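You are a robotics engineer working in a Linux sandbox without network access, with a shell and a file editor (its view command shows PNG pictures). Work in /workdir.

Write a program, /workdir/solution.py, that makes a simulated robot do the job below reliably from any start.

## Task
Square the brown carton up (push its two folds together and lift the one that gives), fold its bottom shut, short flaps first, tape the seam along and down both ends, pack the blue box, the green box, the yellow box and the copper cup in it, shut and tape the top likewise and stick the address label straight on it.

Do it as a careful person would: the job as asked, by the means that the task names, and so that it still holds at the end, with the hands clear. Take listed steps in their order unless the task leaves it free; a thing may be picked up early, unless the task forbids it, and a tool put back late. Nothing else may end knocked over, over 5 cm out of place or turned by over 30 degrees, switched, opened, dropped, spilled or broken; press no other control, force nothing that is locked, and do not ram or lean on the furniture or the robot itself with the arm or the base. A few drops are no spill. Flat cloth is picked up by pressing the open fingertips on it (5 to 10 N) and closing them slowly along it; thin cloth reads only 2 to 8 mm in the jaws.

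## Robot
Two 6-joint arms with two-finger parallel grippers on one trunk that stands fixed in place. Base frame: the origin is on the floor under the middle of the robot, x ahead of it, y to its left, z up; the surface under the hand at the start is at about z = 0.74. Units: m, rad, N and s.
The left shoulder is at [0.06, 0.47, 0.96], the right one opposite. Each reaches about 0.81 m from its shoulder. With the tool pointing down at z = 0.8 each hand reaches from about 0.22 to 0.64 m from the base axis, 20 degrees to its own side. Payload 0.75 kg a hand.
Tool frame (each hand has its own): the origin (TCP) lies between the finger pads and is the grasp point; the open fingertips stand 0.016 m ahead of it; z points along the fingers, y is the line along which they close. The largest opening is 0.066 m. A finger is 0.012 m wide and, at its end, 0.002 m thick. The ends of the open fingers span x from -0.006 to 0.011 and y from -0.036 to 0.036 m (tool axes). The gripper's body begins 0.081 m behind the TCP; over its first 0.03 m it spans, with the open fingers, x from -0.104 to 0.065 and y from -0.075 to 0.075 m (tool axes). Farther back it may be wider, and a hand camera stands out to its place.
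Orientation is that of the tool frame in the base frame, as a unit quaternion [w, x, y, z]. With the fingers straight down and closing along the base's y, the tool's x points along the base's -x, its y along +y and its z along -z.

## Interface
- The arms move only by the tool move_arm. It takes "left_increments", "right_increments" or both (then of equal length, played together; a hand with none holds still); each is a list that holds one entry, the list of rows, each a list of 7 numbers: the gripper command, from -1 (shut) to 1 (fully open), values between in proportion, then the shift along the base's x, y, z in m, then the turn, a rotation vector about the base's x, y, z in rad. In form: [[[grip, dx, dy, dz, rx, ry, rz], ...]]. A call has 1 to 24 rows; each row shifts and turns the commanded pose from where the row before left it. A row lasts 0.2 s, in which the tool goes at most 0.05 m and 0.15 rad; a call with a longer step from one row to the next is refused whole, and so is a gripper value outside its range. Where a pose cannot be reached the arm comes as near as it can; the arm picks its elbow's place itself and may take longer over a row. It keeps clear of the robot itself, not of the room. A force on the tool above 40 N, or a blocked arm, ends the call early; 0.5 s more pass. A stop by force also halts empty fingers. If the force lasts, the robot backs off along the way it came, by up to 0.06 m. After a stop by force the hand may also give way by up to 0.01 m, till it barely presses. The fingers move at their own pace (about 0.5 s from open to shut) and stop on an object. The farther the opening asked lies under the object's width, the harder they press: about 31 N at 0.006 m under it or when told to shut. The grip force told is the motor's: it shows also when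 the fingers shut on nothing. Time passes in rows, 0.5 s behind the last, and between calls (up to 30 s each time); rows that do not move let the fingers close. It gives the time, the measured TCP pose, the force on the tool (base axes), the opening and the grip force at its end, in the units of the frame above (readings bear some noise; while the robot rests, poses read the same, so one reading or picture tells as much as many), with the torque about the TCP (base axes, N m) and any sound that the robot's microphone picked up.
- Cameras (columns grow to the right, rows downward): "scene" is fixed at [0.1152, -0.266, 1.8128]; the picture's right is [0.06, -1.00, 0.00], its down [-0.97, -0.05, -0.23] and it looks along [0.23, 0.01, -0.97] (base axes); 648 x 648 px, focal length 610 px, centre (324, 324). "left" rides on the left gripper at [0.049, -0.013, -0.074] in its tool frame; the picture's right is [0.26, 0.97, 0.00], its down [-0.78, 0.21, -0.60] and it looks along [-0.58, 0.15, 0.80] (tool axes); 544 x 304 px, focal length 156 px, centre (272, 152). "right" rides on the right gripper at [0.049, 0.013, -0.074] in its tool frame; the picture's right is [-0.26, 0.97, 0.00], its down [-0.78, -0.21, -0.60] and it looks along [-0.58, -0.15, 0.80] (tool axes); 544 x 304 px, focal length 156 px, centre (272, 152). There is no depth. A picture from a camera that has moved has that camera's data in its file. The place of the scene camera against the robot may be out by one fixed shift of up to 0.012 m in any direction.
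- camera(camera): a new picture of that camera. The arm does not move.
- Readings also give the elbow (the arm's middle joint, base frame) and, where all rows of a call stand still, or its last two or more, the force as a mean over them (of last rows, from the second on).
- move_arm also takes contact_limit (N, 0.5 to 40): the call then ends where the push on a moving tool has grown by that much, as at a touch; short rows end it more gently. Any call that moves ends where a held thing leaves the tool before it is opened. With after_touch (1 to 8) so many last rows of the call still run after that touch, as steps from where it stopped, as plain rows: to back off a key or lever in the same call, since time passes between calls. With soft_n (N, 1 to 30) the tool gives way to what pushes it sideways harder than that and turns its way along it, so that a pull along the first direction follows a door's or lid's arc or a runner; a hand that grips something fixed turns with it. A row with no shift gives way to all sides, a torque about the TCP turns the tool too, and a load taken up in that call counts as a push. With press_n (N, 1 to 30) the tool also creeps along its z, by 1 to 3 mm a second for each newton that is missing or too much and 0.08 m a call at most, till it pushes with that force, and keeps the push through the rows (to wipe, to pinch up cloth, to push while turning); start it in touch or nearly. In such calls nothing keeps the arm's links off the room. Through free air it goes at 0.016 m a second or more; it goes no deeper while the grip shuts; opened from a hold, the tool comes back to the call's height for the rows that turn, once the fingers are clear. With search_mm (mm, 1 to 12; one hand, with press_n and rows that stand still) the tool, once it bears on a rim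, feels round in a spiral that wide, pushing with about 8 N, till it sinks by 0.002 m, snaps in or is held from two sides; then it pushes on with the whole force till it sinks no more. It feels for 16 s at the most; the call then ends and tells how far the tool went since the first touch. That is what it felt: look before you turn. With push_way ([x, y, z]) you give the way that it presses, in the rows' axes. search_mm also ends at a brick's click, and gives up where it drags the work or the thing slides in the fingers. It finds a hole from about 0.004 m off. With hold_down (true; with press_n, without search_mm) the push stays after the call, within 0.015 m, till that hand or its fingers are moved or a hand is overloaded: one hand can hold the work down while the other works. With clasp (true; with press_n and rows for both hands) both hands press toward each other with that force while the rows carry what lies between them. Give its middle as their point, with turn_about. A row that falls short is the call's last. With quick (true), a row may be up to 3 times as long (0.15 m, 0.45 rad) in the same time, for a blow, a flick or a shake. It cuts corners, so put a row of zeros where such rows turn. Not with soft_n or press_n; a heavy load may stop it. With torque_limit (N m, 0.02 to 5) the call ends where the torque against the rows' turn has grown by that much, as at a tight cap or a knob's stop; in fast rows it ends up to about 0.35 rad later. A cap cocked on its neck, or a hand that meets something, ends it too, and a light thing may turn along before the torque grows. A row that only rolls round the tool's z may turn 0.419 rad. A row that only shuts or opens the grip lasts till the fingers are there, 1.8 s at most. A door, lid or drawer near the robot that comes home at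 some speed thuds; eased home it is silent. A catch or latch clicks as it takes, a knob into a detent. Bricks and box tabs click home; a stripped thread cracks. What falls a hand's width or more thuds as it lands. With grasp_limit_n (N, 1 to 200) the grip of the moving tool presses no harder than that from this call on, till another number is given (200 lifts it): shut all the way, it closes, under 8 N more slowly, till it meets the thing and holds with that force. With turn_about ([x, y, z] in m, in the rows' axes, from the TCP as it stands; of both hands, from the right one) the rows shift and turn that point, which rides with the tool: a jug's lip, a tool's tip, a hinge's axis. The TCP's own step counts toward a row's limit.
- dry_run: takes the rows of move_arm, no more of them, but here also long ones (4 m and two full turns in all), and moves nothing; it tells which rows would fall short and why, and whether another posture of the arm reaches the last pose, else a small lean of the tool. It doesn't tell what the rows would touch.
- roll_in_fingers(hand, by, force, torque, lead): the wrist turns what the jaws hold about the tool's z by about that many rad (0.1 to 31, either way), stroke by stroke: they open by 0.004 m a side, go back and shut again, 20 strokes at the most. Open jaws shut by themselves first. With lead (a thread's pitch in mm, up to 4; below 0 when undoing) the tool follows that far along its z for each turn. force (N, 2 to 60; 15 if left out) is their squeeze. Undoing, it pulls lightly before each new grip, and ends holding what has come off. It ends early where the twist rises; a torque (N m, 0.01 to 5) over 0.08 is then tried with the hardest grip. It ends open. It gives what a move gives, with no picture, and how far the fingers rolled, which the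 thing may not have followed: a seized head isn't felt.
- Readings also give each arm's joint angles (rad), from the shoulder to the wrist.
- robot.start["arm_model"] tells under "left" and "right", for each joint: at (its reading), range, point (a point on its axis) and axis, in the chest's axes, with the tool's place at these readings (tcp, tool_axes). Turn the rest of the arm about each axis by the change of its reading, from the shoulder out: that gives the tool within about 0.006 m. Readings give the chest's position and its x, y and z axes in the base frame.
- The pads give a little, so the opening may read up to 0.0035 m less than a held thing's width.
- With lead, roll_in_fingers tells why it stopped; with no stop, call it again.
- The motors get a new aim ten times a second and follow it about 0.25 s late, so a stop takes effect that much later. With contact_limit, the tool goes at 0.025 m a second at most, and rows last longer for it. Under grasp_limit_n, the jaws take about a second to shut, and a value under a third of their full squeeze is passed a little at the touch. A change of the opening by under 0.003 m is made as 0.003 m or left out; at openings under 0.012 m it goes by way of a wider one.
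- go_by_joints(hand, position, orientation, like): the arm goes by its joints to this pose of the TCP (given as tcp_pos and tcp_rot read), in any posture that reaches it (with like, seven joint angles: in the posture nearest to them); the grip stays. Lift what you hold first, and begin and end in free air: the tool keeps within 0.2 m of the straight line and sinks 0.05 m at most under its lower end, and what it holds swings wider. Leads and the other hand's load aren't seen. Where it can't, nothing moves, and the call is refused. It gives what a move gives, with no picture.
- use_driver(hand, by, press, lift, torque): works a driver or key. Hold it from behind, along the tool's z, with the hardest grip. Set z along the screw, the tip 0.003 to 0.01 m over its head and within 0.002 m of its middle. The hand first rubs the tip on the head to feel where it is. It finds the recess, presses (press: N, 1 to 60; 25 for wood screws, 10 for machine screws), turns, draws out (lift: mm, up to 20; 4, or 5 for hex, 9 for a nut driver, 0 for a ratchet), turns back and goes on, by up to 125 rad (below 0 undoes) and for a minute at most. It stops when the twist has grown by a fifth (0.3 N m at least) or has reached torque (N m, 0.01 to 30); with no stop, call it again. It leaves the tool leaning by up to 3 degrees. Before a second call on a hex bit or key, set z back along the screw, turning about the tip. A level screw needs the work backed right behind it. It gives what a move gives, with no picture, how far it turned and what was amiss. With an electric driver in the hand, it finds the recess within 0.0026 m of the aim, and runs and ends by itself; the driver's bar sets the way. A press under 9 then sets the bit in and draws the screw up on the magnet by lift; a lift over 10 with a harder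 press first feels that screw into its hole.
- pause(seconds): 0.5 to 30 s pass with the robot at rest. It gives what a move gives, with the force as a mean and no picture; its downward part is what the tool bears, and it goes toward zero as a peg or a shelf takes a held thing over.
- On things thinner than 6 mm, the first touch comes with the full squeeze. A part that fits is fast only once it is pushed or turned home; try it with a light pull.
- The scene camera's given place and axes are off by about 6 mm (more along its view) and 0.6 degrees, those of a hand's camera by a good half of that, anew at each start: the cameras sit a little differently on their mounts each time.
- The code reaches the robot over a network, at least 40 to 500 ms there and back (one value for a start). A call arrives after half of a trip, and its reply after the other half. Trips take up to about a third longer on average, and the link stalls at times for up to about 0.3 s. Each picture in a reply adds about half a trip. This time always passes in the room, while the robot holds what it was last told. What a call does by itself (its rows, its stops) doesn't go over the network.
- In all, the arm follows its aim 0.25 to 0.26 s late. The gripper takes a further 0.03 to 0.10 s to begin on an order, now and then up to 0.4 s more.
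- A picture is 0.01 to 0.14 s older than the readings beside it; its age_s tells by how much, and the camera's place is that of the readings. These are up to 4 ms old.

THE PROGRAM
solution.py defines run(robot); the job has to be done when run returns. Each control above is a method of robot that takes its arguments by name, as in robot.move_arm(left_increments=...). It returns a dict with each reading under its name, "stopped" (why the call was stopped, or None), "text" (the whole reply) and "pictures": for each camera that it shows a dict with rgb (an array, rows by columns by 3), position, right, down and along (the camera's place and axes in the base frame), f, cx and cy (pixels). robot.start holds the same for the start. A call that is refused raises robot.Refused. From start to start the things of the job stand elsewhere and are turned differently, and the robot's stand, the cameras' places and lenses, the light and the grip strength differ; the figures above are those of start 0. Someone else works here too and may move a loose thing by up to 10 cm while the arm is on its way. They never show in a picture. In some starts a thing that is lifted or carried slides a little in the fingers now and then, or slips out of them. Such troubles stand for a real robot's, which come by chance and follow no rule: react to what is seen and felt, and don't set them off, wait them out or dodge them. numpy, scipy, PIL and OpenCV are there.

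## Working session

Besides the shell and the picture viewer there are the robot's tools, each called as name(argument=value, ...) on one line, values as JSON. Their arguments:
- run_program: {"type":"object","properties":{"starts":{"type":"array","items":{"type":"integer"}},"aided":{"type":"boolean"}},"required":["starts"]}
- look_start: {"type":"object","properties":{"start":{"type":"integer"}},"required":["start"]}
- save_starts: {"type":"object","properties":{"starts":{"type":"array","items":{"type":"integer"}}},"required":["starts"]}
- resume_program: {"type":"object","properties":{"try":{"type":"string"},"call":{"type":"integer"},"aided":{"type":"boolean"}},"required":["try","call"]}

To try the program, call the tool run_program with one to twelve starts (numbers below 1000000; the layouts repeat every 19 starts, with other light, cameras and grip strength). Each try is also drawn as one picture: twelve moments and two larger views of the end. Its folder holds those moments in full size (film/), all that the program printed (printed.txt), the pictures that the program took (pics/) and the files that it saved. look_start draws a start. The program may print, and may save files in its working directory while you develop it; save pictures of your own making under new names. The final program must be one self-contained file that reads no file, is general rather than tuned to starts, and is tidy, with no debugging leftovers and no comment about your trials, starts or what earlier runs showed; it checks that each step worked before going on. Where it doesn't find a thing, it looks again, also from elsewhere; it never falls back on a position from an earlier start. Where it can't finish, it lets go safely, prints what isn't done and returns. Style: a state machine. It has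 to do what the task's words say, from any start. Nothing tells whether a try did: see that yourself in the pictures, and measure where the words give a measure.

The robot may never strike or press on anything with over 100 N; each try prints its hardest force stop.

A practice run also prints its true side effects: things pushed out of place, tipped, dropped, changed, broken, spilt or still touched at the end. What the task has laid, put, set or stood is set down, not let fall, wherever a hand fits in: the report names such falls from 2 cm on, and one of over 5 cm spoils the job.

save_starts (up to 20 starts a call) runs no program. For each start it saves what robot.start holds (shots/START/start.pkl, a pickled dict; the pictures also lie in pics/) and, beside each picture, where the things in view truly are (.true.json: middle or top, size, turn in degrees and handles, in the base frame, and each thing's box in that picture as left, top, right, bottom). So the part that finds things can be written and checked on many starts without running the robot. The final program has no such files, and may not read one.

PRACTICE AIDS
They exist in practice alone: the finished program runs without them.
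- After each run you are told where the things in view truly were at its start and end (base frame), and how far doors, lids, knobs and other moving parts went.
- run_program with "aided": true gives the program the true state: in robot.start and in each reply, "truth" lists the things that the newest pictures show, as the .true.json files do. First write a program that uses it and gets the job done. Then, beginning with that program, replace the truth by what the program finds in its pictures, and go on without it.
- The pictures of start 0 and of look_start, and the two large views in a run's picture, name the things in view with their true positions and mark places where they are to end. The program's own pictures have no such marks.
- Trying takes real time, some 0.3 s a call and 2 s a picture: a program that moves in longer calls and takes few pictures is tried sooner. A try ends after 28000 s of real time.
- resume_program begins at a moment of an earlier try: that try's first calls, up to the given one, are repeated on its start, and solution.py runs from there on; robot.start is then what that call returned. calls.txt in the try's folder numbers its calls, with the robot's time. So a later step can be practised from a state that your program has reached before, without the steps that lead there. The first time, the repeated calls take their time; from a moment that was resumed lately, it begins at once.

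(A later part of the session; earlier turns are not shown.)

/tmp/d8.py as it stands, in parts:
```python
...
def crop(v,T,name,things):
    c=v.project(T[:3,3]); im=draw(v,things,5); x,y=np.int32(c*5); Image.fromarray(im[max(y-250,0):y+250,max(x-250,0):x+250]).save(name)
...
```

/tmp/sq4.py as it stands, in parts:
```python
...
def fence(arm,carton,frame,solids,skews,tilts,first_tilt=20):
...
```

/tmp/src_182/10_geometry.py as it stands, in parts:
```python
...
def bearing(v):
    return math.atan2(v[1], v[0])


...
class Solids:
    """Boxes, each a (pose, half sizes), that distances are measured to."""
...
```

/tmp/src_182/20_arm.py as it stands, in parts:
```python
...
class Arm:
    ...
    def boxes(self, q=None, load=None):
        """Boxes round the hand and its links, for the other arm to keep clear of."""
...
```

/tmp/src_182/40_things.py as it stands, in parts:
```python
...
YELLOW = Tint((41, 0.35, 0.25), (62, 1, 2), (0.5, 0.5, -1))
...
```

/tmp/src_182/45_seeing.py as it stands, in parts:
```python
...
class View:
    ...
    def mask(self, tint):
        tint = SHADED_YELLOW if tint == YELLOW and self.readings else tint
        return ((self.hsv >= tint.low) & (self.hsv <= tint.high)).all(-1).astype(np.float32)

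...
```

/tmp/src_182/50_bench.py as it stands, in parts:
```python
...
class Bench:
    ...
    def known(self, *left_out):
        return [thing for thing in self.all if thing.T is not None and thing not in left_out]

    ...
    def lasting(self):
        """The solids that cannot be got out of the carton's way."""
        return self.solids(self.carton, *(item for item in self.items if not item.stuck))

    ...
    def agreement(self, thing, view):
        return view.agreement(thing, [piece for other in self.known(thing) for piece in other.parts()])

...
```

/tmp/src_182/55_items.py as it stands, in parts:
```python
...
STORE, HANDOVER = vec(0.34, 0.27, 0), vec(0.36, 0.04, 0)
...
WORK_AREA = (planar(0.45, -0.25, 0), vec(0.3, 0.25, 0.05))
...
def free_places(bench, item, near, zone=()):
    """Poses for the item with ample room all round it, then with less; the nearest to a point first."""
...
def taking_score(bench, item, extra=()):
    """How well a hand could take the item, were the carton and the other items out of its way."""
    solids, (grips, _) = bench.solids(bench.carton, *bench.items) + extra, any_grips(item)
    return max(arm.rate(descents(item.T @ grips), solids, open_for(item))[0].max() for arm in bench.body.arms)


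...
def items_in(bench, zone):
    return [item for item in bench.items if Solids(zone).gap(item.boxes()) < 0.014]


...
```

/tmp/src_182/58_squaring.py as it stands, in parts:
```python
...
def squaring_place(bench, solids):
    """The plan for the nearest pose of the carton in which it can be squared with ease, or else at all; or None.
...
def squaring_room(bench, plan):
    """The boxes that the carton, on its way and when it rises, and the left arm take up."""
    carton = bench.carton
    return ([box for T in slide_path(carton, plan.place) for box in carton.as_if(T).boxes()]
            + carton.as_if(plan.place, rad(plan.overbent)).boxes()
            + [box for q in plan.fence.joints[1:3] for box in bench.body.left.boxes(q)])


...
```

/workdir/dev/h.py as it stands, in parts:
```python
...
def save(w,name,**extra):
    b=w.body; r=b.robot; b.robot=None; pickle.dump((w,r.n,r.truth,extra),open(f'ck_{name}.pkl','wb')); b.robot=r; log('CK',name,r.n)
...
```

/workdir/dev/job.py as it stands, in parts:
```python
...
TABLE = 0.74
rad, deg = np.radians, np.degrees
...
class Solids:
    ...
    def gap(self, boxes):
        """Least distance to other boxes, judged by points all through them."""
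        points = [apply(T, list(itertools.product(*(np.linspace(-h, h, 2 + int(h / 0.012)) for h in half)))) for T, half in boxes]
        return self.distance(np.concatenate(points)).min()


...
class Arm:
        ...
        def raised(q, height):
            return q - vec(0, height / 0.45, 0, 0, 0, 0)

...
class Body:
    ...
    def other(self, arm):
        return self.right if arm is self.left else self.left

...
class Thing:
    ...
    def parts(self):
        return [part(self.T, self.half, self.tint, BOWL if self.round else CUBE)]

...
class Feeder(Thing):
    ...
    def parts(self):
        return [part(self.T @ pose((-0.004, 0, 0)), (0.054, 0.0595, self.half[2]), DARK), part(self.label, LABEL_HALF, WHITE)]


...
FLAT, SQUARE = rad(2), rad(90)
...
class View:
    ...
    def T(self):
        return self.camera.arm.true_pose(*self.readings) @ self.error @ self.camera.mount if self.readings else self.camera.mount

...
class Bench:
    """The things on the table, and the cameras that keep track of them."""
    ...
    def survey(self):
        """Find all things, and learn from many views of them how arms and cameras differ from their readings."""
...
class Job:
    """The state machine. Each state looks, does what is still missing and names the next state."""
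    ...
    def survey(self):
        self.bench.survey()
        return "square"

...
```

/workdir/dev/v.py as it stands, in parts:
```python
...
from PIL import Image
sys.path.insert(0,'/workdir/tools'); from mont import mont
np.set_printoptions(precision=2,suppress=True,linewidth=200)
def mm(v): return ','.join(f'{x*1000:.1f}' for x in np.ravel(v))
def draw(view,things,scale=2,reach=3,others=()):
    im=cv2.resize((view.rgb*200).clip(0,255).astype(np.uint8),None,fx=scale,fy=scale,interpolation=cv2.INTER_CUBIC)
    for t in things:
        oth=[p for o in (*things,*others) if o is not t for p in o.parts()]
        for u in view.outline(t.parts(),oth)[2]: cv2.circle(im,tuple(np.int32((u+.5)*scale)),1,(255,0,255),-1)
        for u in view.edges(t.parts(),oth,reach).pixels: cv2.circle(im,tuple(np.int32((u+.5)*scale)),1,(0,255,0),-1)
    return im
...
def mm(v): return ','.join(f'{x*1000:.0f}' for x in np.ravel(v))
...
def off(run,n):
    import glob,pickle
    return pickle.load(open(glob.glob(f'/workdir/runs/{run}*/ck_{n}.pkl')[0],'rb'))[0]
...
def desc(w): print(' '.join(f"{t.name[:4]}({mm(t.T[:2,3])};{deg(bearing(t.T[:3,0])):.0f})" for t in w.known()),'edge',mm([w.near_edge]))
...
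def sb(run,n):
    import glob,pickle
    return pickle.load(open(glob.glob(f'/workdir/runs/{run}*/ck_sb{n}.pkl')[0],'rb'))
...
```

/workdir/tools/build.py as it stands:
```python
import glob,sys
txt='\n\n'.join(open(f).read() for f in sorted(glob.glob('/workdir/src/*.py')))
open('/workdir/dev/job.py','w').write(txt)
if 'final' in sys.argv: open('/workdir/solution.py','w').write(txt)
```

View /workdir/runs/182_start227/film.png

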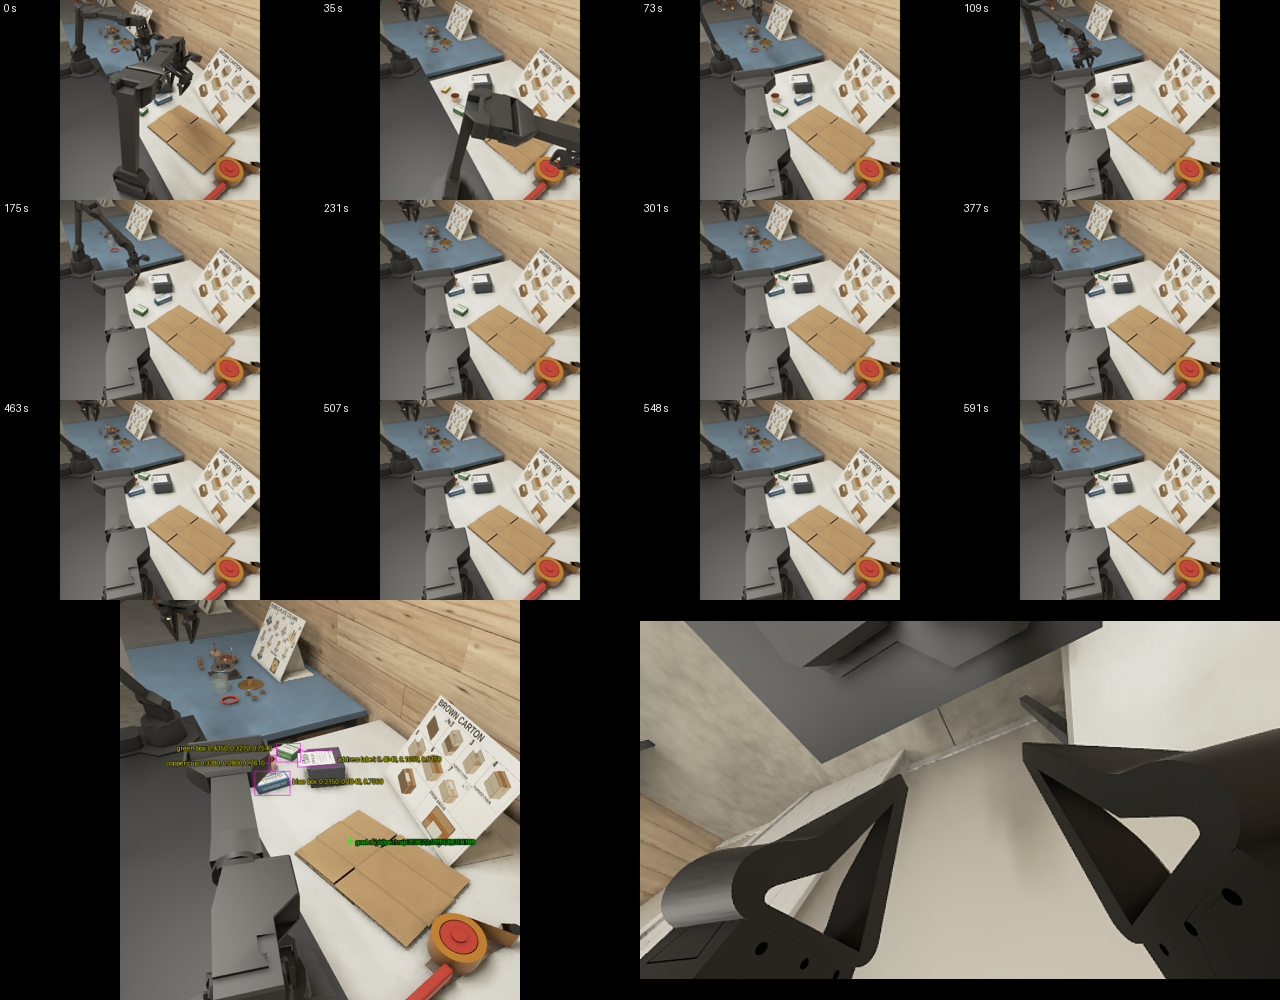

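```bash
cd /workdir; sed -n 128,163p src/55_items.py; sed -n 197,260p src/55_items.py; sed -n 1,50p src/55_items.py | grep -n "STORE\|WORK_AREA\|HANDOVER"; grep -n "def free_places" -A22 src/55_items.py; cat > /tmp/t227.py <<'E'
from v import *
j=off('182_start227',172); b=j.bench; c=b.carton; desc(b)
t=time.time()
plan=squaring_place(b,b.lasting()); print(mm(plan.place[:2,3]),deg(bearing(plan.place[:3,0])),plan.overbent,plan.fence.score,time.time()-t)
room=squaring_room(b,plan)
print([i.name for i in items_in(b,room)],[i.name for i in items_in(b,room+[WORK_AREA])])
for i in b.items: print(i.name,taking_score(b,i),len(list(free_places(b,i,STORE,room+[WORK_AREA]))),len(list(free_places(b,i,STORE,room))),Solids(room).gap(i.boxes()))
print(time.time()-t)
E
tools/py /tmp/t227.py
```

```text
        arm.load = NO_LOAD
        body.grip(arm, min(arm.width + 0.012, FULL_OPENING))
    if not arm.parked:
        body.back_off(arm)
    if arm.held:
        item, grip = arm.held
        choice = next(filter(None, (arm.choose(descents(T @ grip[None]), 0, bench.solids(item), open_for(item), (arm.flipped,))
                                    for T in free_places(bench, item, item.T[:3, 3]))), None)
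        if choice is None:
            raise Setback(f"there is no place for the {item.name}")
        deliver(bench, arm, choice)


def transfer(bench, item, goals):
    """Carry the item to one of the goals, or else nearer to where both arms can get at it; False if it cannot be moved."""
    def from_handover(T):
        return np.linalg.norm(flat(T[:3, 3] - HANDOVER))

    nearer = (T for T in free_places(bench, item, HANDOVER) if from_handover(T) < from_handover(item.T) - 0.03)
    plan = plan_transfer(bench, item, goals) or plan_transfer(bench, item, nearer)
    if plan:
        arm, grip, choice = plan
        take(bench, arm, item, grip, choice.joints[0, 4] < 0)
        deliver(bench, arm, choice)
    return bool(plan)


def store_one(bench, items, zone):
    """Move one of the items to the side, out of the zone; False if none of them can be moved."""
    return any(transfer(bench, item, free_places(bench, item, STORE, zone)) for item in sorted(items, key=lambda item: -item.T[1, 3]))


def slide_path(thing, goal):
    return [thing.T, *between(thing.T, goal, steps(thing.T, goal, 0.03, 0.15))]




def draw_nearer(bench, item):
    """Slide a box that cannot be gripped to where it can; False if there is no such way."""
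    solids, (grips, costs) = bench.solids(item), any_grips(item)
    for far, way, spin in itertools.product((0.03, 0.06, 0.09), rad([180, 210, 150, 240, 120]), rad([0, -30, 30, -60, 60])):
        goal = moved(item.T @ pose(R=turn(Z * spin)), heading(way) * far)
        if solids.gap([(T, item.half) for T in slide_path(item, goal)[1:]]) > 0.006:
            for arm in bench.body.arms:
                choice = arm.choose(descents(goal @ grips), costs, solids, open_for(item))
                if choice and choice.score > 0.6 and slide(bench, arm, item, goal, 0.045):
                    return True
    return False


def make_room(bench, item, zone):
    """For an item that no hand can get at: move a neighbour away, or else the item itself."""
    around = [(item.T, item.half + 0.03)]
    neighbours = [other for other in bench.items if other is not item and Solids(around).gap(other.boxes()) < 0.03]
    if not store_one(bench, neighbours, zone + around) and (item.round or not draw_nearer(bench, item)):
        item.stuck = True
        raise Setback(f"there is no way to move the {item.name}")


def items_in(bench, zone):
    return [item for item in bench.items if Solids(zone).gap(item.boxes()) < 0.014]


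def clear_one(bench, zone):
    """Take a step towards having no item in the zone; False if there is none."""
    inside = items_in(bench, zone)
    if inside and not store_one(bench, inside, zone):
        make_room(bench, inside[0], zone)
    return bool(inside)
4:STORE, HANDOVER = vec(0.34, 0.27, 0), vec(0.36, 0.04, 0)
6:WORK_AREA = (planar(0.45, -0.25, 0), vec(0.3, 0.25, 0.05))
86:def free_places(bench, item, near, zone=()):
87-    """Poses for the item with ample room all round it, then with less; the nearest to a point first."""
88-    solids = bench.solids(item) + zone
89-    for least, most in zip(ITEM_SPACINGS, (np.inf, *ITEM_SPACINGS)):
90-        spots = bench.spots[solids.distance(bench.spots + Z * 0.01) > item.half[1] + least]
91-        spots = sorted(spots, key=lambda spot: np.linalg.norm(flat(spot - near)))
92-        poses = (item.at(x, y, yaw) for x, y, _ in spots for yaw in rad([0, 90] if item.round else [0, 60, 120, 30, 90, 150]))
93-        for T in itertools.islice((T for T in poses if least < solids.gap([(T, item.half)]) <= most), 200):
94-            yield T
95-            yield T @ pose(R=turn(Z * math.pi))
96-
97-
98-def plan_transfer(bench, item, goals):
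99-    """The arm, the grip and the way down with which the item gets to the first of the goals that it can."""
100-    solids, (grips, costs) = bench.solids(item), any_grips(item)
101-    worth = {(arm, way): arm.rate(descents(item.T @ grips), solids, open_for(item), (way,))[0] - costs
102-             for way in (False, True) for arm in bench.body.arms}
103-    held = np.array([as_held(item, grip) for grip in grips])
104-    for goal in goals if any(np.isfinite(scores).any() for scores in worth.values()) else ():
105-        for (arm, way), scores in worth.items():
106-            able = np.flatnonzero(np.isfinite(scores) & (scores > scores.max() - 0.3))
107-            choice = len(able) and arm.choose(descents(goal @ held[able]), scores.max() - scores[able], solids, open_for(item), (way,))
108-            if choice and choice.score > 0.5:
cart(412,-183;-74) labe(491,156;161) tape(413,-525;11) blue(316,182;0) gree(436,326;120) yell(308,-162;104) copp(340,278;0) leaf(632,-134;-12) edge 204
370,-130 -74.33810309459595 135 0.19243402597218096 7.157980680465698
['yellow box'] ['yellow box']
blue box 1.0 158 184 0.05275315149834795
green box 1.0 200 234 0.14105503872219238
yellow box 1.0 122 178 -3.492450537519848e-05
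copper cup 1.0 100 116 0.11197271117808262
9.995538234710693
```

```bash
cd /workdir; sed -n 49,135p src/50_bench.py; sed -n 200,310p src/50_bench.py; grep -n "YELLOW\b\|BROWN\b\|^Tint" src/40_things.py | head; grep -n "def spot\|def search\|def candidates" -A30 src/45_seeing.py; cat > /tmp/t227.py <<'E'
from v import *
for n in (93,115,144):
    j=off('182_start227',n); desc(j.bench)
j,n,truth,V=sb('182_start227',176); b=j.bench
v=V[-1][0]; print(v.camera.name,v.camera.white)
y=[i for i in b.items if 'yell' in i.name][0]
im=draw(v,[y],2); m=cv2.resize(v.mask(YELLOW),None,fx=2,fy=2); im2=im.copy(); im2[m>0.5]=(255,0,0)
Image.fromarray(np.hstack([im[400:1000,100:900],im2[400:1000,100:900]])).save('/tmp/a.png')
print(v.agreement(y,b.known(y)))
E
tools/py /tmp/t227.py
```

```text
    def look(self, arm=None):
        """A view from the scene camera or from that of an arm."""
        camera = self.cameras[arm]
        picture = self.body.call("camera", camera=camera.name)["pictures"][camera.name]
        screens = [box for other in self.body.arms if other is not arm for box in other.boxes(load=NO_LOAD)]
        return View(camera, picture, [ROBOT_PLATE] + screens)

    def agreement(self, thing, view):
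        return view.agreement(thing, [piece for other in self.known(thing) for piece in other.parts()])

    def refine(self, thing, view, *knobs):
        """Fit the thing to the view; True if it is then seen where it is thought to be. One that is missed may have fallen over."""
        adjust([view], [thing], [table_knob(thing), *knobs], self.known(thing), WIDE if thing.missed and view.readings else NEAR)
        share, count = self.agreement(thing, view)
        return share > (0.35 if thing.missed else 0.55) and count > 12

    def search(self, thing, view, within=np.inf):
        """Look for the thing in the view, within some distance of where it was; if it is not there, its pose is kept."""
        before = thing.T
        thing.T = pose((0.4, -0.1, TABLE)) if before is None else before
        area = self.area & (np.linalg.norm((GRID - thing.T[:3, 3])[..., :2], axis=-1) < within)
        others = self.known(thing) if thing is self.leaflet else self.known(self.carton, *self.items) if thing in self.items else []
        fixed = [piece for other in others for piece in other.parts()]
        for _ in range(2):
            match = view.search(thing, thing.guesses(*thing.T[:2, 3]), area, fixed)
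        if match > thing.least_match and (thing is self.leaflet or self.refine(thing, view)):
            return True
        thing.T = before
        return False

    def locate(self, thing, view, within=np.inf):
        """Bring the thing's pose up to date; False if the view does not show it."""
        before = thing.T
        if self.refine(thing, view):
            return True
        thing.T = before
        return self.search(thing, view, within)

    def approach(self, arm, thing, plan, opening):
        """Bring the hand over the thing, the way that plan() chooses, till its camera finds the thing under it.
        If that does not show it, it has to be found from elsewhere, and that is then believed."""
        for _ in range(4):
            choice, before = plan(), thing.T
            if choice is None:
                break
            self.body.reach(arm, choice, opening, self.solids())
            if not self.locate(thing, self.look(arm), 0.13) and not thing.missed:
                break
            if np.linalg.norm((thing.T - before)[:3, 3]) < 0.012 and abs(turn_between(thing.T, before)) < (np.inf if thing.round else 0.2):
                return
        thing.missed = True
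        raise Setback(f"the {thing.name} is not where the hand can get at it")

    def hunt(self, thing):
        """Look for the thing with the hands' cameras, ever farther from where it was."""
        for spread in np.linspace(0.02, 0.2, 8):
            target = np.clip(thing.T[:3, 3] + CHANCE.normal(0, spread, 3), (0.3, -0.45, TABLE), (0.55, 0.35, TABLE))
            arm = self.body.left if target[1] > 0 else self.body.right
            self.park(self.body.other(arm))
            if self.locate(thing, self.peek(arm, target), 0.13 + 4 * spread):
                return self.park()
        raise Setback(f"the {thing.name} is not to be seen")

    def refresh(self):
        """Get the arms out of sight and bring all that the scene camera shows up to date."""
        self.park()
        view, carton = self.look(), self.carton
        if not self.fit_carton(view):
            raise Setback("the carton is not to be seen")
        for thing in self.known(carton, self.leaflet):
            share, count = self.agreement(thing, view)
            found = (thing.missed or share < 0.5 and count > 25) and self.locate(thing, view)
            if thing.missed and not (found and view.takes_in(thing)):
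                self.hunt(thing)
        return view

    def glance(self):
        """Fit the carton anew while a hand is on it; it is then known to be near where it was."""
        carton, kept = self.carton, copy.deepcopy(vars(self.carton))
        if not self.refine(carton, self.look(), *self.carton_knobs()):
            vars(carton).update(kept)

    def confirm(self, thing):
        """Before a hand touches the thing: make sure that nobody has moved it."""
        share, count = self.agreement(thing, self.look())
        if share < 0.45 and count > 25:
            raise Setback(f"the {thing.name} is not where it was")
    def find_spots(self, views):
        """The spots at which an item stands safely on the table, whose left edge is found by the views' votes."""
        rows = (GRID_X > self.near_edge + 0.03) & (GRID_X < 0.6)
        bright = sum(view.on_table(view.mask(WHITE))[rows].sum(0) for view in views)
        seen = sum(view.on_table(1 - view.mask(DARK))[rows].sum(0) for view in views)
        left_edge = GRID_Y[(GRID_Y > 0.25) & (bright <= 0.45 * seen)].min(initial=GRID_Y[-1])
        spots = GRID[::6, ::6].reshape(-1, 3)
        x, y = spots[:, :2].T
        self.spots = spots[(x > self.near_edge + 0.06) & (x < 0.56) & (y > -0.16) & (y < min(left_edge - 0.055, 0.36))]

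    def peek(self, arm, target, facing=Z):
        """Look at a point of a surface that faces some way with a hand's camera, from a place chosen by chance."""
        solids = self.solids()
        for _ in range(1000):
            way = heading(bearing(target - arm.shoulder) + CHANCE.uniform(-1.6, 1.6))
            R = leaning(way, CHANCE.uniform(0, 0.9)) @ turn(Z * CHANCE.uniform(-1.5, 1.5))
            sight = R @ unit(vec(-0.3, 0, 1))
            T = pose(target + sight * CHANCE.uniform(0.14, 0.26) / min(sight[2], -0.5), R)
            seen_from = unit((T @ self.cameras[arm].mount)[:3, 3] - target) if facing is not Z else Z
            choice = seen_from @ facing > 0.45 and arm.choose(T[None, None], np.zeros(1), solids, FULL_OPENING)
            if choice and choice.score > 0.6:
                try:
                    self.body.travel(arm, choice.joints[0], solids)
                except Setback:
                    continue
                self.body.grip(arm, FULL_OPENING)
                return self.look(arm)
        raise Setback(f"the {arm.side} camera has no place to look from")

    def find_fingers(self, arm, views):
        """Learn where the hand's camera sits from the fingers, which alone stay dark through its views."""
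        blend = copy.copy(views[-1])
        blend.set_colours(np.quantile([view.rgb for view in views], 0.8, axis=0))
        adjust([blend], [Fingers(arm)], [pose_knob(self.cameras[arm], "mount", pose(), [0.006] * 3 + [0] * 3)], reaches=WIDE)

    def arm_knobs(self, arm):
        return [number_knob(arm, "offsets", JOINT_SPREAD, np.zeros(6)),
                pose_knob(arm, "base", arm.read_base, [0.004] * 3 + [0.003, 0.003, 0], arm.read_base)]

    def camera_knob(self, arm):
        camera = self.cameras[arm]
        if arm is None:
            return pose_knob(camera, "mount", camera.given, [0.01] * 3 + [0.01] * 3, camera.given)
        return pose_knob(camera, "mount", pose(FINGERTIP), [0.0002] * 3 + [0.005] * 3)

    def vote(self, thing, views):
        """Unless the views agree well on the thing's place, each may propose another."""
        def support():
            shares, counts = np.array([self.agreement(thing, view) for view in views]).T
            return shares @ counts / (counts.sum() + 20), thing.T

        best = (-1, None) if thing.T is None else support()
        for view in views:
            if best[0] < 0.33 and self.search(thing, view):
                adjust(views, [thing], [table_knob(thing)], self.known(thing))
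                best = max(best, support(), key=lambda fit: fit[0])
        thing.T = best[1]
        if thing.T is None:
            raise Setback(f"the {thing.name} is not to be seen")

    def survey(self):
        """Find all things, and learn from many views of them how arms and cameras differ from their readings."""
        body = self.body
        self.park()
        scene = self.look()
        self.find_table(scene)
        for thing in self.all:
            self.search(thing, scene)
        if self.carton.T is None:
            raise Setback("the carton is not to be seen")
        self.unknown = BEFORE_LOOKING[:1 if self.leaflet.T is not None else 2]
        left_fold, right_fold = apply(self.carton.T, [(-0.11, -HALF_WIDTH, 0), (0.26, -HALF_WIDTH, 0)])
        targets = {body.right: [(left_fold + right_fold) / 2] * 7 + [right_fold - Y * 0.08] * 3,
                   body.left: [left_fold] * 7 + [left_fold + Y * 0.18] * 3}
        views = [scene]
        for arm, points in targets.items():
            mine = [self.peek(arm, point) for point in points]
            self.find_fingers(arm, mine)
            self.park(arm)
            adjust(mine, [self.carton], self.arm_knobs(arm), reaches=(40, 25, 15, 8))
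            views += mine
        if self.agreement(self.carton, self.look())[0] < 0.55:
            raise Setback("the carton was moved")
        self.calibrate(views, (8, 5))
        for thing in (self.feeder, self.gun, *self.items):
            self.vote(thing, views)
        self.calibrate(views, (5, 3, 3))
        if np.median([self.agreement(self.carton, view)[0] for view in views]) < 0.7:
            raise Setback("the cameras do not agree")
        for view in views:
            if self.search(self.leaflet, view):
                break
        self.find_table(scene)
        self.find_spots([view for view in views if view.camera.arm is not body.right])
        self.unknown = []
        body.rebase(*body.arms)

    def calibrate(self, views, reaches):
        things = self.known(self.leaflet)
        knobs = [knob for arm in self.body.arms for knob in self.arm_knobs(arm)]
        adjust(views, things, knobs + [self.camera_knob(arm) for arm in self.cameras] + [table_knob(thing) for thing in things],
               reaches=reaches)
5:Tint = namedtuple("Tint", "low high mix")
6:BROWN = Tint((18, 0.22, 0.12), (42, 1, 2), (1, 0, -1))
10:YELLOW = Tint((41, 0.35, 0.25), (62, 1, 2), (0.5, 0.5, -1))
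11:SHADED_YELLOW = YELLOW._replace(low=(34, 0.38, 0.25))
70:            Thing("yellow box", (0.06, 0.036, 0.024), YELLOW), Thing("copper cup", (0.052, 0.052, 0.042), COPPER, round_=True)]
147:        return [part(self.T @ self.SHEET @ pose((0, y, 0.051)), (0.001, 0.047, 0.035), BROWN) for y in (0.102, -0.1)]
262:        return [part(T, half, BROWN) for T, half in self.boxes()]
138:    def search(self, thing, poses, area, others):
139-        """Slide the thing, from each of the poses, over the area's cells; put it where its colours match best."""
140-        size, best, seen = 161, (0.0, poses[0]), {}
141-        taken = np.any([self.cover(piece, GRID[0, 0], area.shape) for piece in others] + [np.zeros_like(area)], 0)
142-        for thing.T in poses:
143-            parts = thing.parts()
144-            origin = thing.T[:3, 3] - CELL * (size // 2)
145-            covers = [self.cover(piece, origin, (size, size)) for piece in parts]
146-            score = 0
147-            for tint in {piece.tint for piece in parts if piece.tint}:
148-                if tint not in seen:
149-                    seen[tint] = self.on_table(self.mask(tint)) * ~taken
150-                inside = np.zeros((size, size), bool)
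151-                for piece, cover in zip(parts, covers):
152-                    inside[cover] = piece.tint == tint
153-                around = cv2.dilate(np.uint8(inside), np.ones((9, 9))) > inside
154-                kernel = np.float32(inside / max(inside.sum(), 1) - around / max(around.sum(), 1))
155-                score = score + cv2.filter2D(seen[tint], -1, kernel, borderType=cv2.BORDER_CONSTANT)
156-            cell = np.unravel_index(np.argmax(score * area), area.shape)
157-            if score[cell] > best[0]:
158-                best = (score[cell], moved(thing.T, flat(GRID[cell] - thing.T[:3, 3])))
159-        thing.T = best[1]
160-        return best[0]
161-
162-
163-def on_parts(parts, index, local):
164-    M = np.array([piece.M for piece in parts])[index]
165-    return np.einsum("nij,nj->ni", M[:, :3, :3], local) + M[:, :3, 3]
166-
167-
168-# Something that a fit may change: put(values) sets it, now holds its present values, spread tells how large they likely are.
cart(412,-183;-74) labe(491,156;161) tape(413,-525;11) blue(436,32;6) gree(276,8;118) yell(308,-162;104) copp(287,116;5) leaf(632,-134;-12) edge 204
cart(412,-182;-74) labe(491,156;161) tape(413,-525;11) blue(436,32;6) gree(276,8;118) yell(308,-162;104) copp(340,278;0) leaf(632,-134;-12) edge 204
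cart(412,-182;-74) labe(491,156;161) tape(413,-525;11) blue(316,182;0) gree(276,8;118) yell(308,-162;104) copp(340,278;0) leaf(632,-134;-12) edge 204
scene [223.86 221.09 213.44]Traceback (most recent call last):
  File "/tmp/t227.py", line 9, in <module>
    print(v.agreement(y,b.known(y)))
          ~~~~~~~~~~~^^^^^^^^^^^^^^
  File "/workdir/dev/job.py", line 976, in agreement
    edges = self.edges(parts, others, 3)
  File "/workdir/dev/job.py", line 953, in edges
    index, local, pixels, normals = self.outline(parts, others)
                                    ~~~~~~~~~~~~^^^^^^^^^^^^^^^
  File "/workdir/dev/job.py", line 947, in outline
    alike = np.array([mine.tint == piece.tint for mine in parts])[index]
                                   ^^^^^^^^^^
AttributeError: 'Carton' object has no attribute 'tint'
```

View /tmp/a.png

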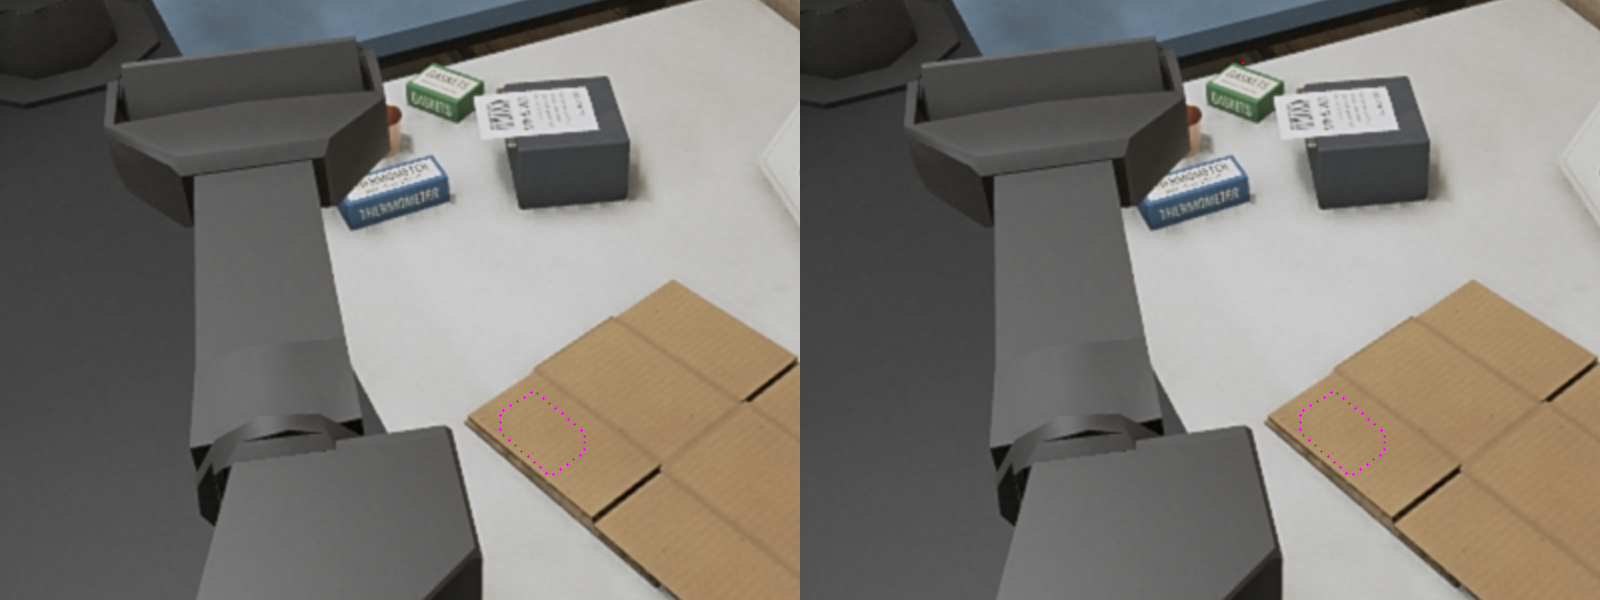

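```bash
cd /workdir; python3 - <<'E'
import sys; sys.path.insert(0,'/workdir/tools'); from sub import *
sub('50', """        others = self.known(thing) if thing is self.leaflet else self.known(self.carton, *self.items) if thing in self.items else []
        fixed = [piece for other in others for piece in other.parts()]
""", """        fixed = [piece for other in self.unlike(thing) for piece in other.parts()]
""", '''    def search(self, thing, view, within=np.inf):
''', '''    def unlike(self, thing):
        """The things whose colours must not be taken for those of this one. An item may show against the carton once that is raised."""
        if thing in self.items:
            return self.known(*self.items) if self.carton.angle == FLAT else self.known(self.carton, *self.items)
        return self.known(thing) if thing is self.leaflet else []

    def search(self, thing, view, within=np.inf):
''')
sub('50', "if self.carton.angle == FLAT else", "if self.carton.angle < rad(10) else")
E
python3 tools/build.py; cat > solution.py <<'E'
import sys; sys.path.insert(0,'/workdir/dev')
from job import *
import pickle
def run(robot):
    vote=Bench.vote
    def v(self,thing,views):
        vote(self,thing,views)
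        A=np.array([self.agreement(thing,w) for w in views]); s,c=A.T
        print(thing.name,np.round(thing.T[:2,3],3),'support %.2f'%(s@c/(c.sum()+20)),int(c.sum()),'scene',np.round(A[0],2),'good views',int(((s>.55)&(c>12)).sum()))
    Bench.vote=v
    j=Job(robot)
    for k in range(3):
        try: j.survey(); break
        except Setback as e: print(e)
E
```

```text
(no output)
```

run_program(starts=[227,208,189], aided=true)

```text
start 227: the program ran to its end; ended at 118 s after 93 calls; force stops 0; side effects: none; picture: runs/183_start227/film.png
truly, at the start (base frame, m): brown carton middle [0.41, -0.181, 0.742], turned -74.0 degrees; blue box middle [0.433, 0.034, 0.756], turned 6.0 degrees; brown carton inside top [0.367, -0.193, 0.818], turned -74.0 degrees; green box middle [0.275, 0.01, 0.754], turned -62.0 degrees; yellow box middle [0.267, 0.239, 0.752], turned 38.0 degrees; copper cup middle [0.285, 0.116, 0.761], turned 110.0 degrees; address label middle [0.464, 0.165, 0.815], turned -109.0 degrees; brown carton left bottom flap middle [0.318, -0.17, 0.748], turned to 0.0 degrees (shut 90.0, open 0.0); brown carton left wall middle [0.4, -0.147, 0.748], turned to 2.0 degrees (shut 90.0, open 0.0); brown carton front bottom flap middle [0.324, -0.205, 0.742], turned to 0.0 degrees (shut 90.0, open 0.0); label feeder middle [0.489, 0.157, 0.777], turned -109.0 degrees; brown carton left top flap middle [0.482, -0.124, 0.748], turned to 0.0 degrees (shut 90.0, open 0.0); brown carton back bottom flap middle [0.365, -0.349, 0.751], turned to 0.0 degrees (shut 90.0, open 0.0); brown carton back wall middle [0.45, -0.325, 0.751], turned to 178.0 degrees (shut 90.0, open 0.0); brown carton front top flap middle [0.495, -0.157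, 0.742], turned to 0.0 degrees (shut 90.0, open 0.0); brown carton right bottom flap middle [0.378, -0.382, 0.744], turned to -0.0 degrees (shut 90.0, open 0.0)
truly, at the end (base frame, m): brown carton middle [0.41, -0.181, 0.742], turned -74.0 degrees; blue box middle [0.433, 0.034, 0.756], turned 6.0 degrees; brown carton inside top [0.367, -0.193, 0.818], turned -74.0 degrees; green box middle [0.275, 0.01, 0.754], turned -62.0 degrees; yellow box middle [0.267, 0.239, 0.752], turned 38.0 degrees; copper cup middle [0.285, 0.116, 0.761], turned 110.0 degrees; address label middle [0.464, 0.165, 0.815], turned -109.0 degrees
truly, parts that move: brown carton left bottom flap turns from 90 (shut) to 0 (open) degrees: 0 at the start, 0 to 0 on the way, 0 at the end; brown carton left wall turns from 90 (shut) to 0 (open) degrees: 2 at the start, 2 to 2 on the way, 2 at the end; brown carton front bottom flap turns from 90 (shut) to 0 (open) degrees: 0 at the start, 0 to 0 on the way, 0 at the end; brown carton left top flap turns from 90 (shut) to 0 (open) degrees: 0 at the start, 0 to 0 on the way, 0 at the end; brown carton back bottom flap turns from 90 (shut) to 0 (open) degrees: 0 at the start, 0 to 0 on the way, 0 at the end; brown carton back wall turns from 90 (shut) to 0 (open) degrees: 178 at the start, 178 to 178 on the way, 178 at the end; brown carton front top flap turns from 90 (shut) to 0 (open) degrees: 0 at the start, 0 to 0 on the way, 0 at the end; brown carton right bottom flap turns from 90 (shut) to 0 (open) degrees: -0 at the start, -0 to -0 on the way, -0 at the end
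label feeder [0.491 0.156] support 0.63 1087 scene [ 0.85 92.  ] good views 12
tape gun [ 0.413 -0.524] support 0.68 795 scene [  0.57 101.  ] good views 12
blue box [0.436 0.032] support 0.52 437 scene [ 0.59 44.  ] good views 6
green box [0.276 0.008] support 0.69 379 scene [1. 8.] good views 12
yellow box [0.268 0.238] support 0.34 96 scene [0. 0.] good views 1
copper cup [0.287 0.115] support 0.83 281 scene [0. 0.] good views 9

start 208: the program ran to its end; ended at 133 s after 89 calls; force stops 0; side effects: none; picture: runs/183_start208/film.png
truly, at the start (base frame, m): brown carton middle [0.41, -0.181, 0.742], turned -74.0 degrees; blue box middle [0.433, 0.034, 0.756], turned 6.0 degrees; brown carton inside top [0.367, -0.193, 0.818], turned -74.0 degrees; green box middle [0.275, 0.01, 0.754], turned -62.0 degrees; yellow box middle [0.267, 0.239, 0.752], turned 38.0 degrees; copper cup middle [0.285, 0.116, 0.761], turned 110.0 degrees; address label middle [0.464, 0.165, 0.815], turned -109.0 degrees; label feeder middle [0.489, 0.157, 0.777], turned -109.0 degrees; brown carton back wall middle [0.45, -0.325, 0.751], turned to 178.0 degrees (shut 90.0, open 0.0); brown carton back bottom flap middle [0.365, -0.349, 0.751], turned to 0.0 degrees (shut 90.0, open 0.0); brown carton front bottom flap middle [0.324, -0.205, 0.742], turned to 0.0 degrees (shut 90.0, open 0.0); brown carton left wall middle [0.4, -0.147, 0.748], turned to 2.0 degrees (shut 90.0, open 0.0); brown carton left bottom flap middle [0.318, -0.17, 0.748], turned to 0.0 degrees (shut 90.0, open 0.0); brown carton back top flap middle [0.536, -0.301, 0.751], turned to 0.0 degrees (shut 90.0, open 0.0); brown carton front top flap middle [0.495, -0.157, 0.742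], turned to 0.0 degrees (shut 90.0, open 0.0); brown carton left top flap middle [0.482, -0.124, 0.748], turned to 0.0 degrees (shut 90.0, open 0.0)
truly, at the end (base frame, m): brown carton middle [0.41, -0.181, 0.742], turned -74.0 degrees; blue box middle [0.433, 0.034, 0.756], turned 6.0 degrees; brown carton inside top [0.367, -0.193, 0.818], turned -74.0 degrees; green box middle [0.275, 0.01, 0.754], turned -62.0 degrees; yellow box middle [0.267, 0.239, 0.752], turned 38.0 degrees; copper cup middle [0.285, 0.116, 0.761], turned 110.0 degrees; address label middle [0.464, 0.165, 0.815], turned -109.0 degrees; red tape gun middle [0.411, -0.523, 0.769], turned 10.0 degrees
truly, parts that move: brown carton back wall turns from 90 (shut) to 0 (open) degrees: 178 at the start, 178 to 178 on the way, 178 at the end; brown carton back bottom flap turns from 90 (shut) to 0 (open) degrees: 0 at the start, 0 to 0 on the way, 0 at the end; brown carton front bottom flap turns from 90 (shut) to 0 (open) degrees: 0 at the start, 0 to 0 on the way, 0 at the end; brown carton left wall turns from 90 (shut) to 0 (open) degrees: 2 at the start, 2 to 2 on the way, 2 at the end; brown carton left bottom flap turns from 90 (shut) to 0 (open) degrees: 0 at the start, 0 to 0 on the way, 0 at the end; brown carton back top flap turns from 90 (shut) to 0 (open) degrees: 0 at the start, 0 to 0 on the way, 0 at the end; brown carton front top flap turns from 90 (shut) to 0 (open) degrees: 0 at the start, 0 to 0 on the way, 0 at the end; brown carton left top flap turns from 90 (shut) to 0 (open) degrees: 0 at the start, 0 to 0 on the way, 0 at the end
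label feeder [0.491 0.153] support 0.68 1020 scene [  0.86 113.  ] good views 13
tape gun [ 0.411 -0.527] support 0.74 790 scene [ 0.86 88.  ] good views 15
blue box [0.436 0.03 ] support 0.55 426 scene [ 0.86 43.  ] good views 6
green box [0.276 0.006] support 0.77 387 scene [ 0.84 37.  ] good views 14
yellow box [0.269 0.236] support 0.60 114 scene [ 0.72 29.  ] good views 3
copper cup [0.287 0.113] support 0.84 236 scene [ 1. 24.] good views 9

start 189: the program ran to its end; ended at 108 s after 88 calls; force stops 0; side effects: none; picture: runs/183_start189/film.png
truly, at the start (base frame, m): brown carton middle [0.41, -0.181, 0.742], turned -74.0 degrees; blue box middle [0.433, 0.034, 0.756], turned 6.0 degrees; brown carton inside top [0.367, -0.193, 0.818], turned -74.0 degrees; green box middle [0.275, 0.01, 0.754], turned -62.0 degrees; yellow box middle [0.267, 0.239, 0.752], turned 38.0 degrees; copper cup middle [0.285, 0.116, 0.761], turned 110.0 degrees; address label middle [0.464, 0.166, 0.815], turned -109.0 degrees; brown carton left bottom flap middle [0.319, -0.17, 0.748], turned to 0.0 degrees (shut 90.0, open 0.0); label feeder middle [0.489, 0.157, 0.777], turned -109.0 degrees; brown carton front bottom flap middle [0.324, -0.205, 0.742], turned to 0.0 degrees (shut 90.0, open 0.0); brown carton left wall middle [0.4, -0.147, 0.748], turned to 2.0 degrees (shut 90.0, open 0.0); brown carton left top flap middle [0.482, -0.124, 0.748], turned to 0.0 degrees (shut 90.0, open 0.0); brown carton front top flap middle [0.495, -0.157, 0.742], turned to 0.0 degrees (shut 90.0, open 0.0); brown carton back bottom flap middle [0.365, -0.349, 0.751], turned to 0.0 degrees (shut 90.0, open 0.0); brown carton back wall middle [0.45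, -0.325, 0.751], turned to 178.0 degrees (shut 90.0, open 0.0); brown carton back top flap middle [0.536, -0.301, 0.751], turned to 0.0 degrees (shut 90.0, open 0.0)
truly, at the end (base frame, m): brown carton middle [0.41, -0.181, 0.742], turned -74.0 degrees; blue box middle [0.433, 0.034, 0.756], turned 6.0 degrees; brown carton inside top [0.367, -0.193, 0.818], turned -74.0 degrees; green box middle [0.275, 0.01, 0.754], turned -62.0 degrees; yellow box middle [0.267, 0.239, 0.752], turned 38.0 degrees; copper cup middle [0.285, 0.116, 0.761], turned 110.0 degrees; address label middle [0.464, 0.166, 0.815], turned -109.0 degrees; red tape gun middle [0.411, -0.523, 0.769], turned 10.0 degrees
truly, parts that move: brown carton left bottom flap turns from 90 (shut) to 0 (open) degrees: 0 at the start, 0 to 0 on the way, 0 at the end; brown carton front bottom flap turns from 90 (shut) to 0 (open) degrees: 0 at the start, 0 to 0 on the way, 0 at the end; brown carton left wall turns from 90 (shut) to 0 (open) degrees: 2 at the start, 2 to 2 on the way, 2 at the end; brown carton left top flap turns from 90 (shut) to 0 (open) degrees: 0 at the start, 0 to 0 on the way, 0 at the end; brown carton front top flap turns from 90 (shut) to 0 (open) degrees: 0 at the start, 0 to 0 on the way, 0 at the end; brown carton back bottom flap turns from 90 (shut) to 0 (open) degrees: 0 at the start, 0 to 0 on the way, 0 at the end; brown carton back wall turns from 90 (shut) to 0 (open) degrees: 178 at the start, 178 to 178 on the way, 178 at the end; brown carton back top flap turns from 90 (shut) to 0 (open) degrees: 0 at the start, 0 to 0 on the way, 0 at the end
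label feeder [0.493 0.157] support 0.65 1039 scene [  0.83 111.  ] good views 13
tape gun [ 0.414 -0.525] support 0.68 696 scene [ 0.81 94.  ] good views 12
blue box [0.437 0.033] support 0.61 470 scene [ 0.88 43.  ] good views 6
green box [0.278 0.009] support 0.74 392 scene [ 0.81 36.  ] good views 11
yellow box [0.271 0.24 ] support 0.68 159 scene [ 0.89 28.  ] good views 4
copper cup [0.289 0.116] support 0.79 241 scene [ 1. 24.] good views 9
```

```bash
cd /workdir; python3 - <<'E'
import sys; sys.path.insert(0,'/workdir/tools'); from sub import *
sub('50', """        views = [scene]
""", """        if any(item.T is None for item in self.items):
            targets[body.left] += [STORE + Z * TABLE] * 2
        views = [scene]
""")
E
python3 tools/build.py; grep -n "BEFORE_LOOKING" -A2 src/50_bench.py | head -8; cat src/80_label.py; tail -12 runs/182_start235/log.txt | cut -c1-200; grep -h "   tape\|tab" runs/182_start2{24,26,32,35}/log.txt | cut -c1-150; tools/py - <<'E'
from PIL import Image
ims=[Image.open(f'/workdir/runs/182_start{s}/film.png').crop((120,600,520,1000)) for s in (224,225,226,228,229,230,231,232,233,234,235)]
W=Image.new('RGB',(1600,1200))
for i,m in enumerate(ims): W.paste(m,(i%4*400,i//4*400))
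W.save('/tmp/a.png')
E
```

```text
6:BEFORE_LOOKING = [(pose((0.5, 0, TABLE)), (0.5, 0.8, 0.09)), (pose((0.75, -0.2, 0.87), turn(Y * 0.3)), (0.14, 0.3, 0.2))]
7-
8-
--
24:        self.unknown = BEFORE_LOOKING
25-        self.eye = np.array(body.robot.start["pictures"]["scene"]["position"])
26-        for arm in body.arms:
--
# ---------------------------------------------------------------- labelling

# The fingertips hold the label this far from its middle; it goes on the top this far from the seam, towards the front.
LABEL_HELD, LABEL_ASIDE = 0.044, 0.028
LABEL_OPENING, LETTING_GO = 0.03, 0.012
LABEL_DROOP = rad(14)


def label_place(carton):
    """Where the label is to lie; its x points to the end that the left hand holds."""
    frame = carton.seam_frame
    return moved(frame @ pose(Z * CARD / 2, turn(Z * math.pi)), carton.T[:3, 1] * -LABEL_ASIDE)


def laying_path(place, grip):
    """The label's far end touches first; the hand comes down on an arc round it, lets go and draws back."""
    length = LABEL_HALF[0] + LABEL_HELD
    shifts = [Z * height - X * 0.55 * min(height, 0.06) ** 2 / length for height in (0.1, 0.06, 0.04, 0.02, 0.006)]
    return [place @ moved(grip, shift) for shift in shifts + [(0, 0, 0.01), (0.03, 0, 0.012), (0.06, 0, 0.06)]]


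def plan_label(arm, feeder, carton, solids):
    """How the hand takes the label off the feeder by its end, and how it lays it on the carton."""
    taking, laying, costs, solids = [], [], [], Solids(box for box in solids.boxes if box[1] is not LABEL_HALF)
    for tilt, skew, flip, back in itertools.product(rad([26, 33, 40]), rad([0, 15, -15, 30, -30]), (1, -1), (0.035, 0.02)):
        grip = tips_at(X * LABEL_HELD, turn(-Y * tilt) @ turn(Z * skew) @ axes(-X, y=flip * Z))
        shifts = (back, 0, 0.04), (back, 0, 0), (0, 0, 0), (0.02, 0, 0.03), (0.04, 0, 0.14)
        taking.append([feeder.label @ moved(grip, shift) for shift in shifts])
        laying.append(laying_path(label_place(carton), grip))
        costs.append(tilt - rad(26) + 0.5 * abs(skew) + 10 * (0.035 - back))
    taking, laying = np.array(taking), np.array(laying)
    costs = np.where(arm.hand_gap(laying, Solids(carton.boxes()), 0).min(1) > 0.002, costs, np.inf)
    plans = []
    for way in (False, True):
        scores = np.minimum(*(arm.rate(paths, solids, LABEL_OPENING, (way,))[0] for paths in (taking, laying))) - costs
        i = np.argmax(scores)
        plans.append([arm.choose(paths[i:i + 1], costs[i], solids, LABEL_OPENING, (way,)) for paths in (taking, laying)])
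    return max(plans, key=least_score)


def plan_dab(arm, point, solids, opening):
    """How the fingertips come down on a point, side by side across the label."""
    paths, costs = [], []
    for way, tilt in itertools.product((0, math.pi), rad([0, 12, -12, 24, -24])):
        paths.append([point @ tips_at(Z * height, leaning(heading(way), tilt)) for height in (0.025, 0.006)])
        costs.append(abs(tilt))
    return arm.choose(paths, np.array(costs), solids, opening, ways=(False,))


def dab(body, arm, choice, **options):
    body.go({arm: choice.poses[1]}, pace=0.01, fix=2, within=0.002)
    body.press(arm, -Z, 8, wait=8, **options)


def take_label(bench, taking):
    body, arm = bench.body, bench.body.left
    body.reach(arm, taking, LABEL_OPENING, bench.solids())
    for T in taking.poses[1:3]:
        body.go({arm: T}, pace=0.008, fix=3)
    body.grip(arm, 0)
    body.go({arm: list(taking.poses[3:])}, pace=0.008)
    arm.load = np.array([(0, 0, 0.06, 0.04)])


def watch_label(bench, grip):
    """The grip as the scene camera shows it: the label hangs from the fingers, and is thought of as bent level."""
    arm, label = bench.body.left, bench.label
    level = arm.pose @ np.linalg.inv(grip)
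    label.T = swung(level, arm.tip, level[:3, 1] * -(math.acos(abs(grip[2, 1])) + LABEL_DROOP))
    view = bench.look()
    adjust([view], [label], [pose_knob(label, "T", pose(arm.tip, level[:3, :3]), (0.003, 0.004, 0.001, 0.02, 0.1, 0.15))])
    if view.agreement(label, [])[0] < 0.3:
        raise Setback("the label is not seen in the hand")
    normal = label.T[:3, 2]
    return np.linalg.inv(swung(label.T, arm.tip, unit(np.cross(normal, Z)) * math.acos(normal[2]))) @ arm.pose


def lay_label(bench, laying):
    """The left hand lays the label down, and the right holds it there while the left lets go."""
    body, place = bench.body, label_place(bench.carton)
    left, right = body.arms
    body.travel(left, laying.joints[0], bench.solids(), gently=True)
    body.go({left: laying.poses[0]}, fix=2)
    path = laying_path(place, watch_label(bench, np.linalg.inv(place) @ moved(laying.poses[5], Z * -0.01)))
    left.load = NO_LOAD
    for T in path[:5]:
        body.go({left: T}, pace=0.006, fix=2)
    holding = plan_dab(right, place @ pose(X * -0.04), bench.solids(bench.carton) + left.boxes(), 0)
    if holding:
        body.reach(right, holding, 0, bench.solids())
        dab(body, right, holding, hold_down=True)
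    left.opening = LETTING_GO
    body.go({left: [path[5], path[5], path[5], path[6]]}, pace=0.004)
    body.go({left: path[7]}, pace=0.01, fix=1, within=0.005)
    if holding:
        body.go({right: holding.poses[0]}, fix=1, within=0.005)


def press_label(bench):
    """Dab the label down all over; wiping would drag the carton along."""
    body, arm, carton = bench.body, bench.body.right, bench.carton
    on_carton = np.linalg.inv(carton.T) @ bench.label.T
    for i, (opening, along) in enumerate(itertools.product((0.016, 0.054), np.linspace(-0.047, 0.047, 6))):
        if i % 3 == 2:
            bench.glance()
        choice = plan_dab(arm, carton.T @ on_carton @ pose(X * along), bench.solids(carton), opening)
        if choice is None:
            raise Setback("the label is out of reach")
        if np.abs(choice.joints[0] - arm.joints).max() > 0.5 or arm.opening != opening:
            body.reach(arm, choice, opening, bench.solids())
        body.go({arm: choice.poses[0]})
        dab(body, arm, choice)
        body.go({arm: choice.poses[0]})
   tape 3 right ##########################
1606 label
    1607 seen C(375,-226) y-39 r180 a87 s90,90,90,90 l90,90,90,90
  > 1607 slide right carton
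1622 label
    1626 seen C(339,-222) y-38 r180 a87 s90,90,90,90 l90,90,90,90
1673 press_label
    1682 seen C(350,-214) y-43 r180 a87 s90,90,90,90 l90,90,90,90
1758 finish
    1762 seen C(334,-231) y-40 r180 a87 s90,90,90,90 l90,90,90,90
1762 END done
real 2374 s
   tape 0 scene ###########################
   tape 0 left ..........................
   tape 1 right ##########################
   tape 2 scene ###########################
   tape 2 left ##################........
   tape 3 right ##########################
   tape 4 scene ###########################
   tape 4 left ##########################
   tape 5 right ##########################
   tape 0 scene ###########################
   tape 0 left ....##############........
   tape 1 right ##################........
   tape 2 scene ###########################
   tape 2 left ##########################
   tape 3 right ##################........
   tape 4 scene ###########################
   tape 4 left ##########################
   tape 5 right ##################........
   tape 0 scene .......................####
   tape 0 scene ###########################
   tape 0 left ##########################
   tape 1 right ################..........
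   tape 2 scene ###########################
   tape 2 left ##########################
   tape 3 right #################.......##
   tape 0 scene ...........................
   tape 0 scene ###########################
   tape 0 left ###################.......
   tape 1 right ##########################
   tape 2 scene ###########################
   tape 2 left ##########################
   tape 3 right ##########################
```

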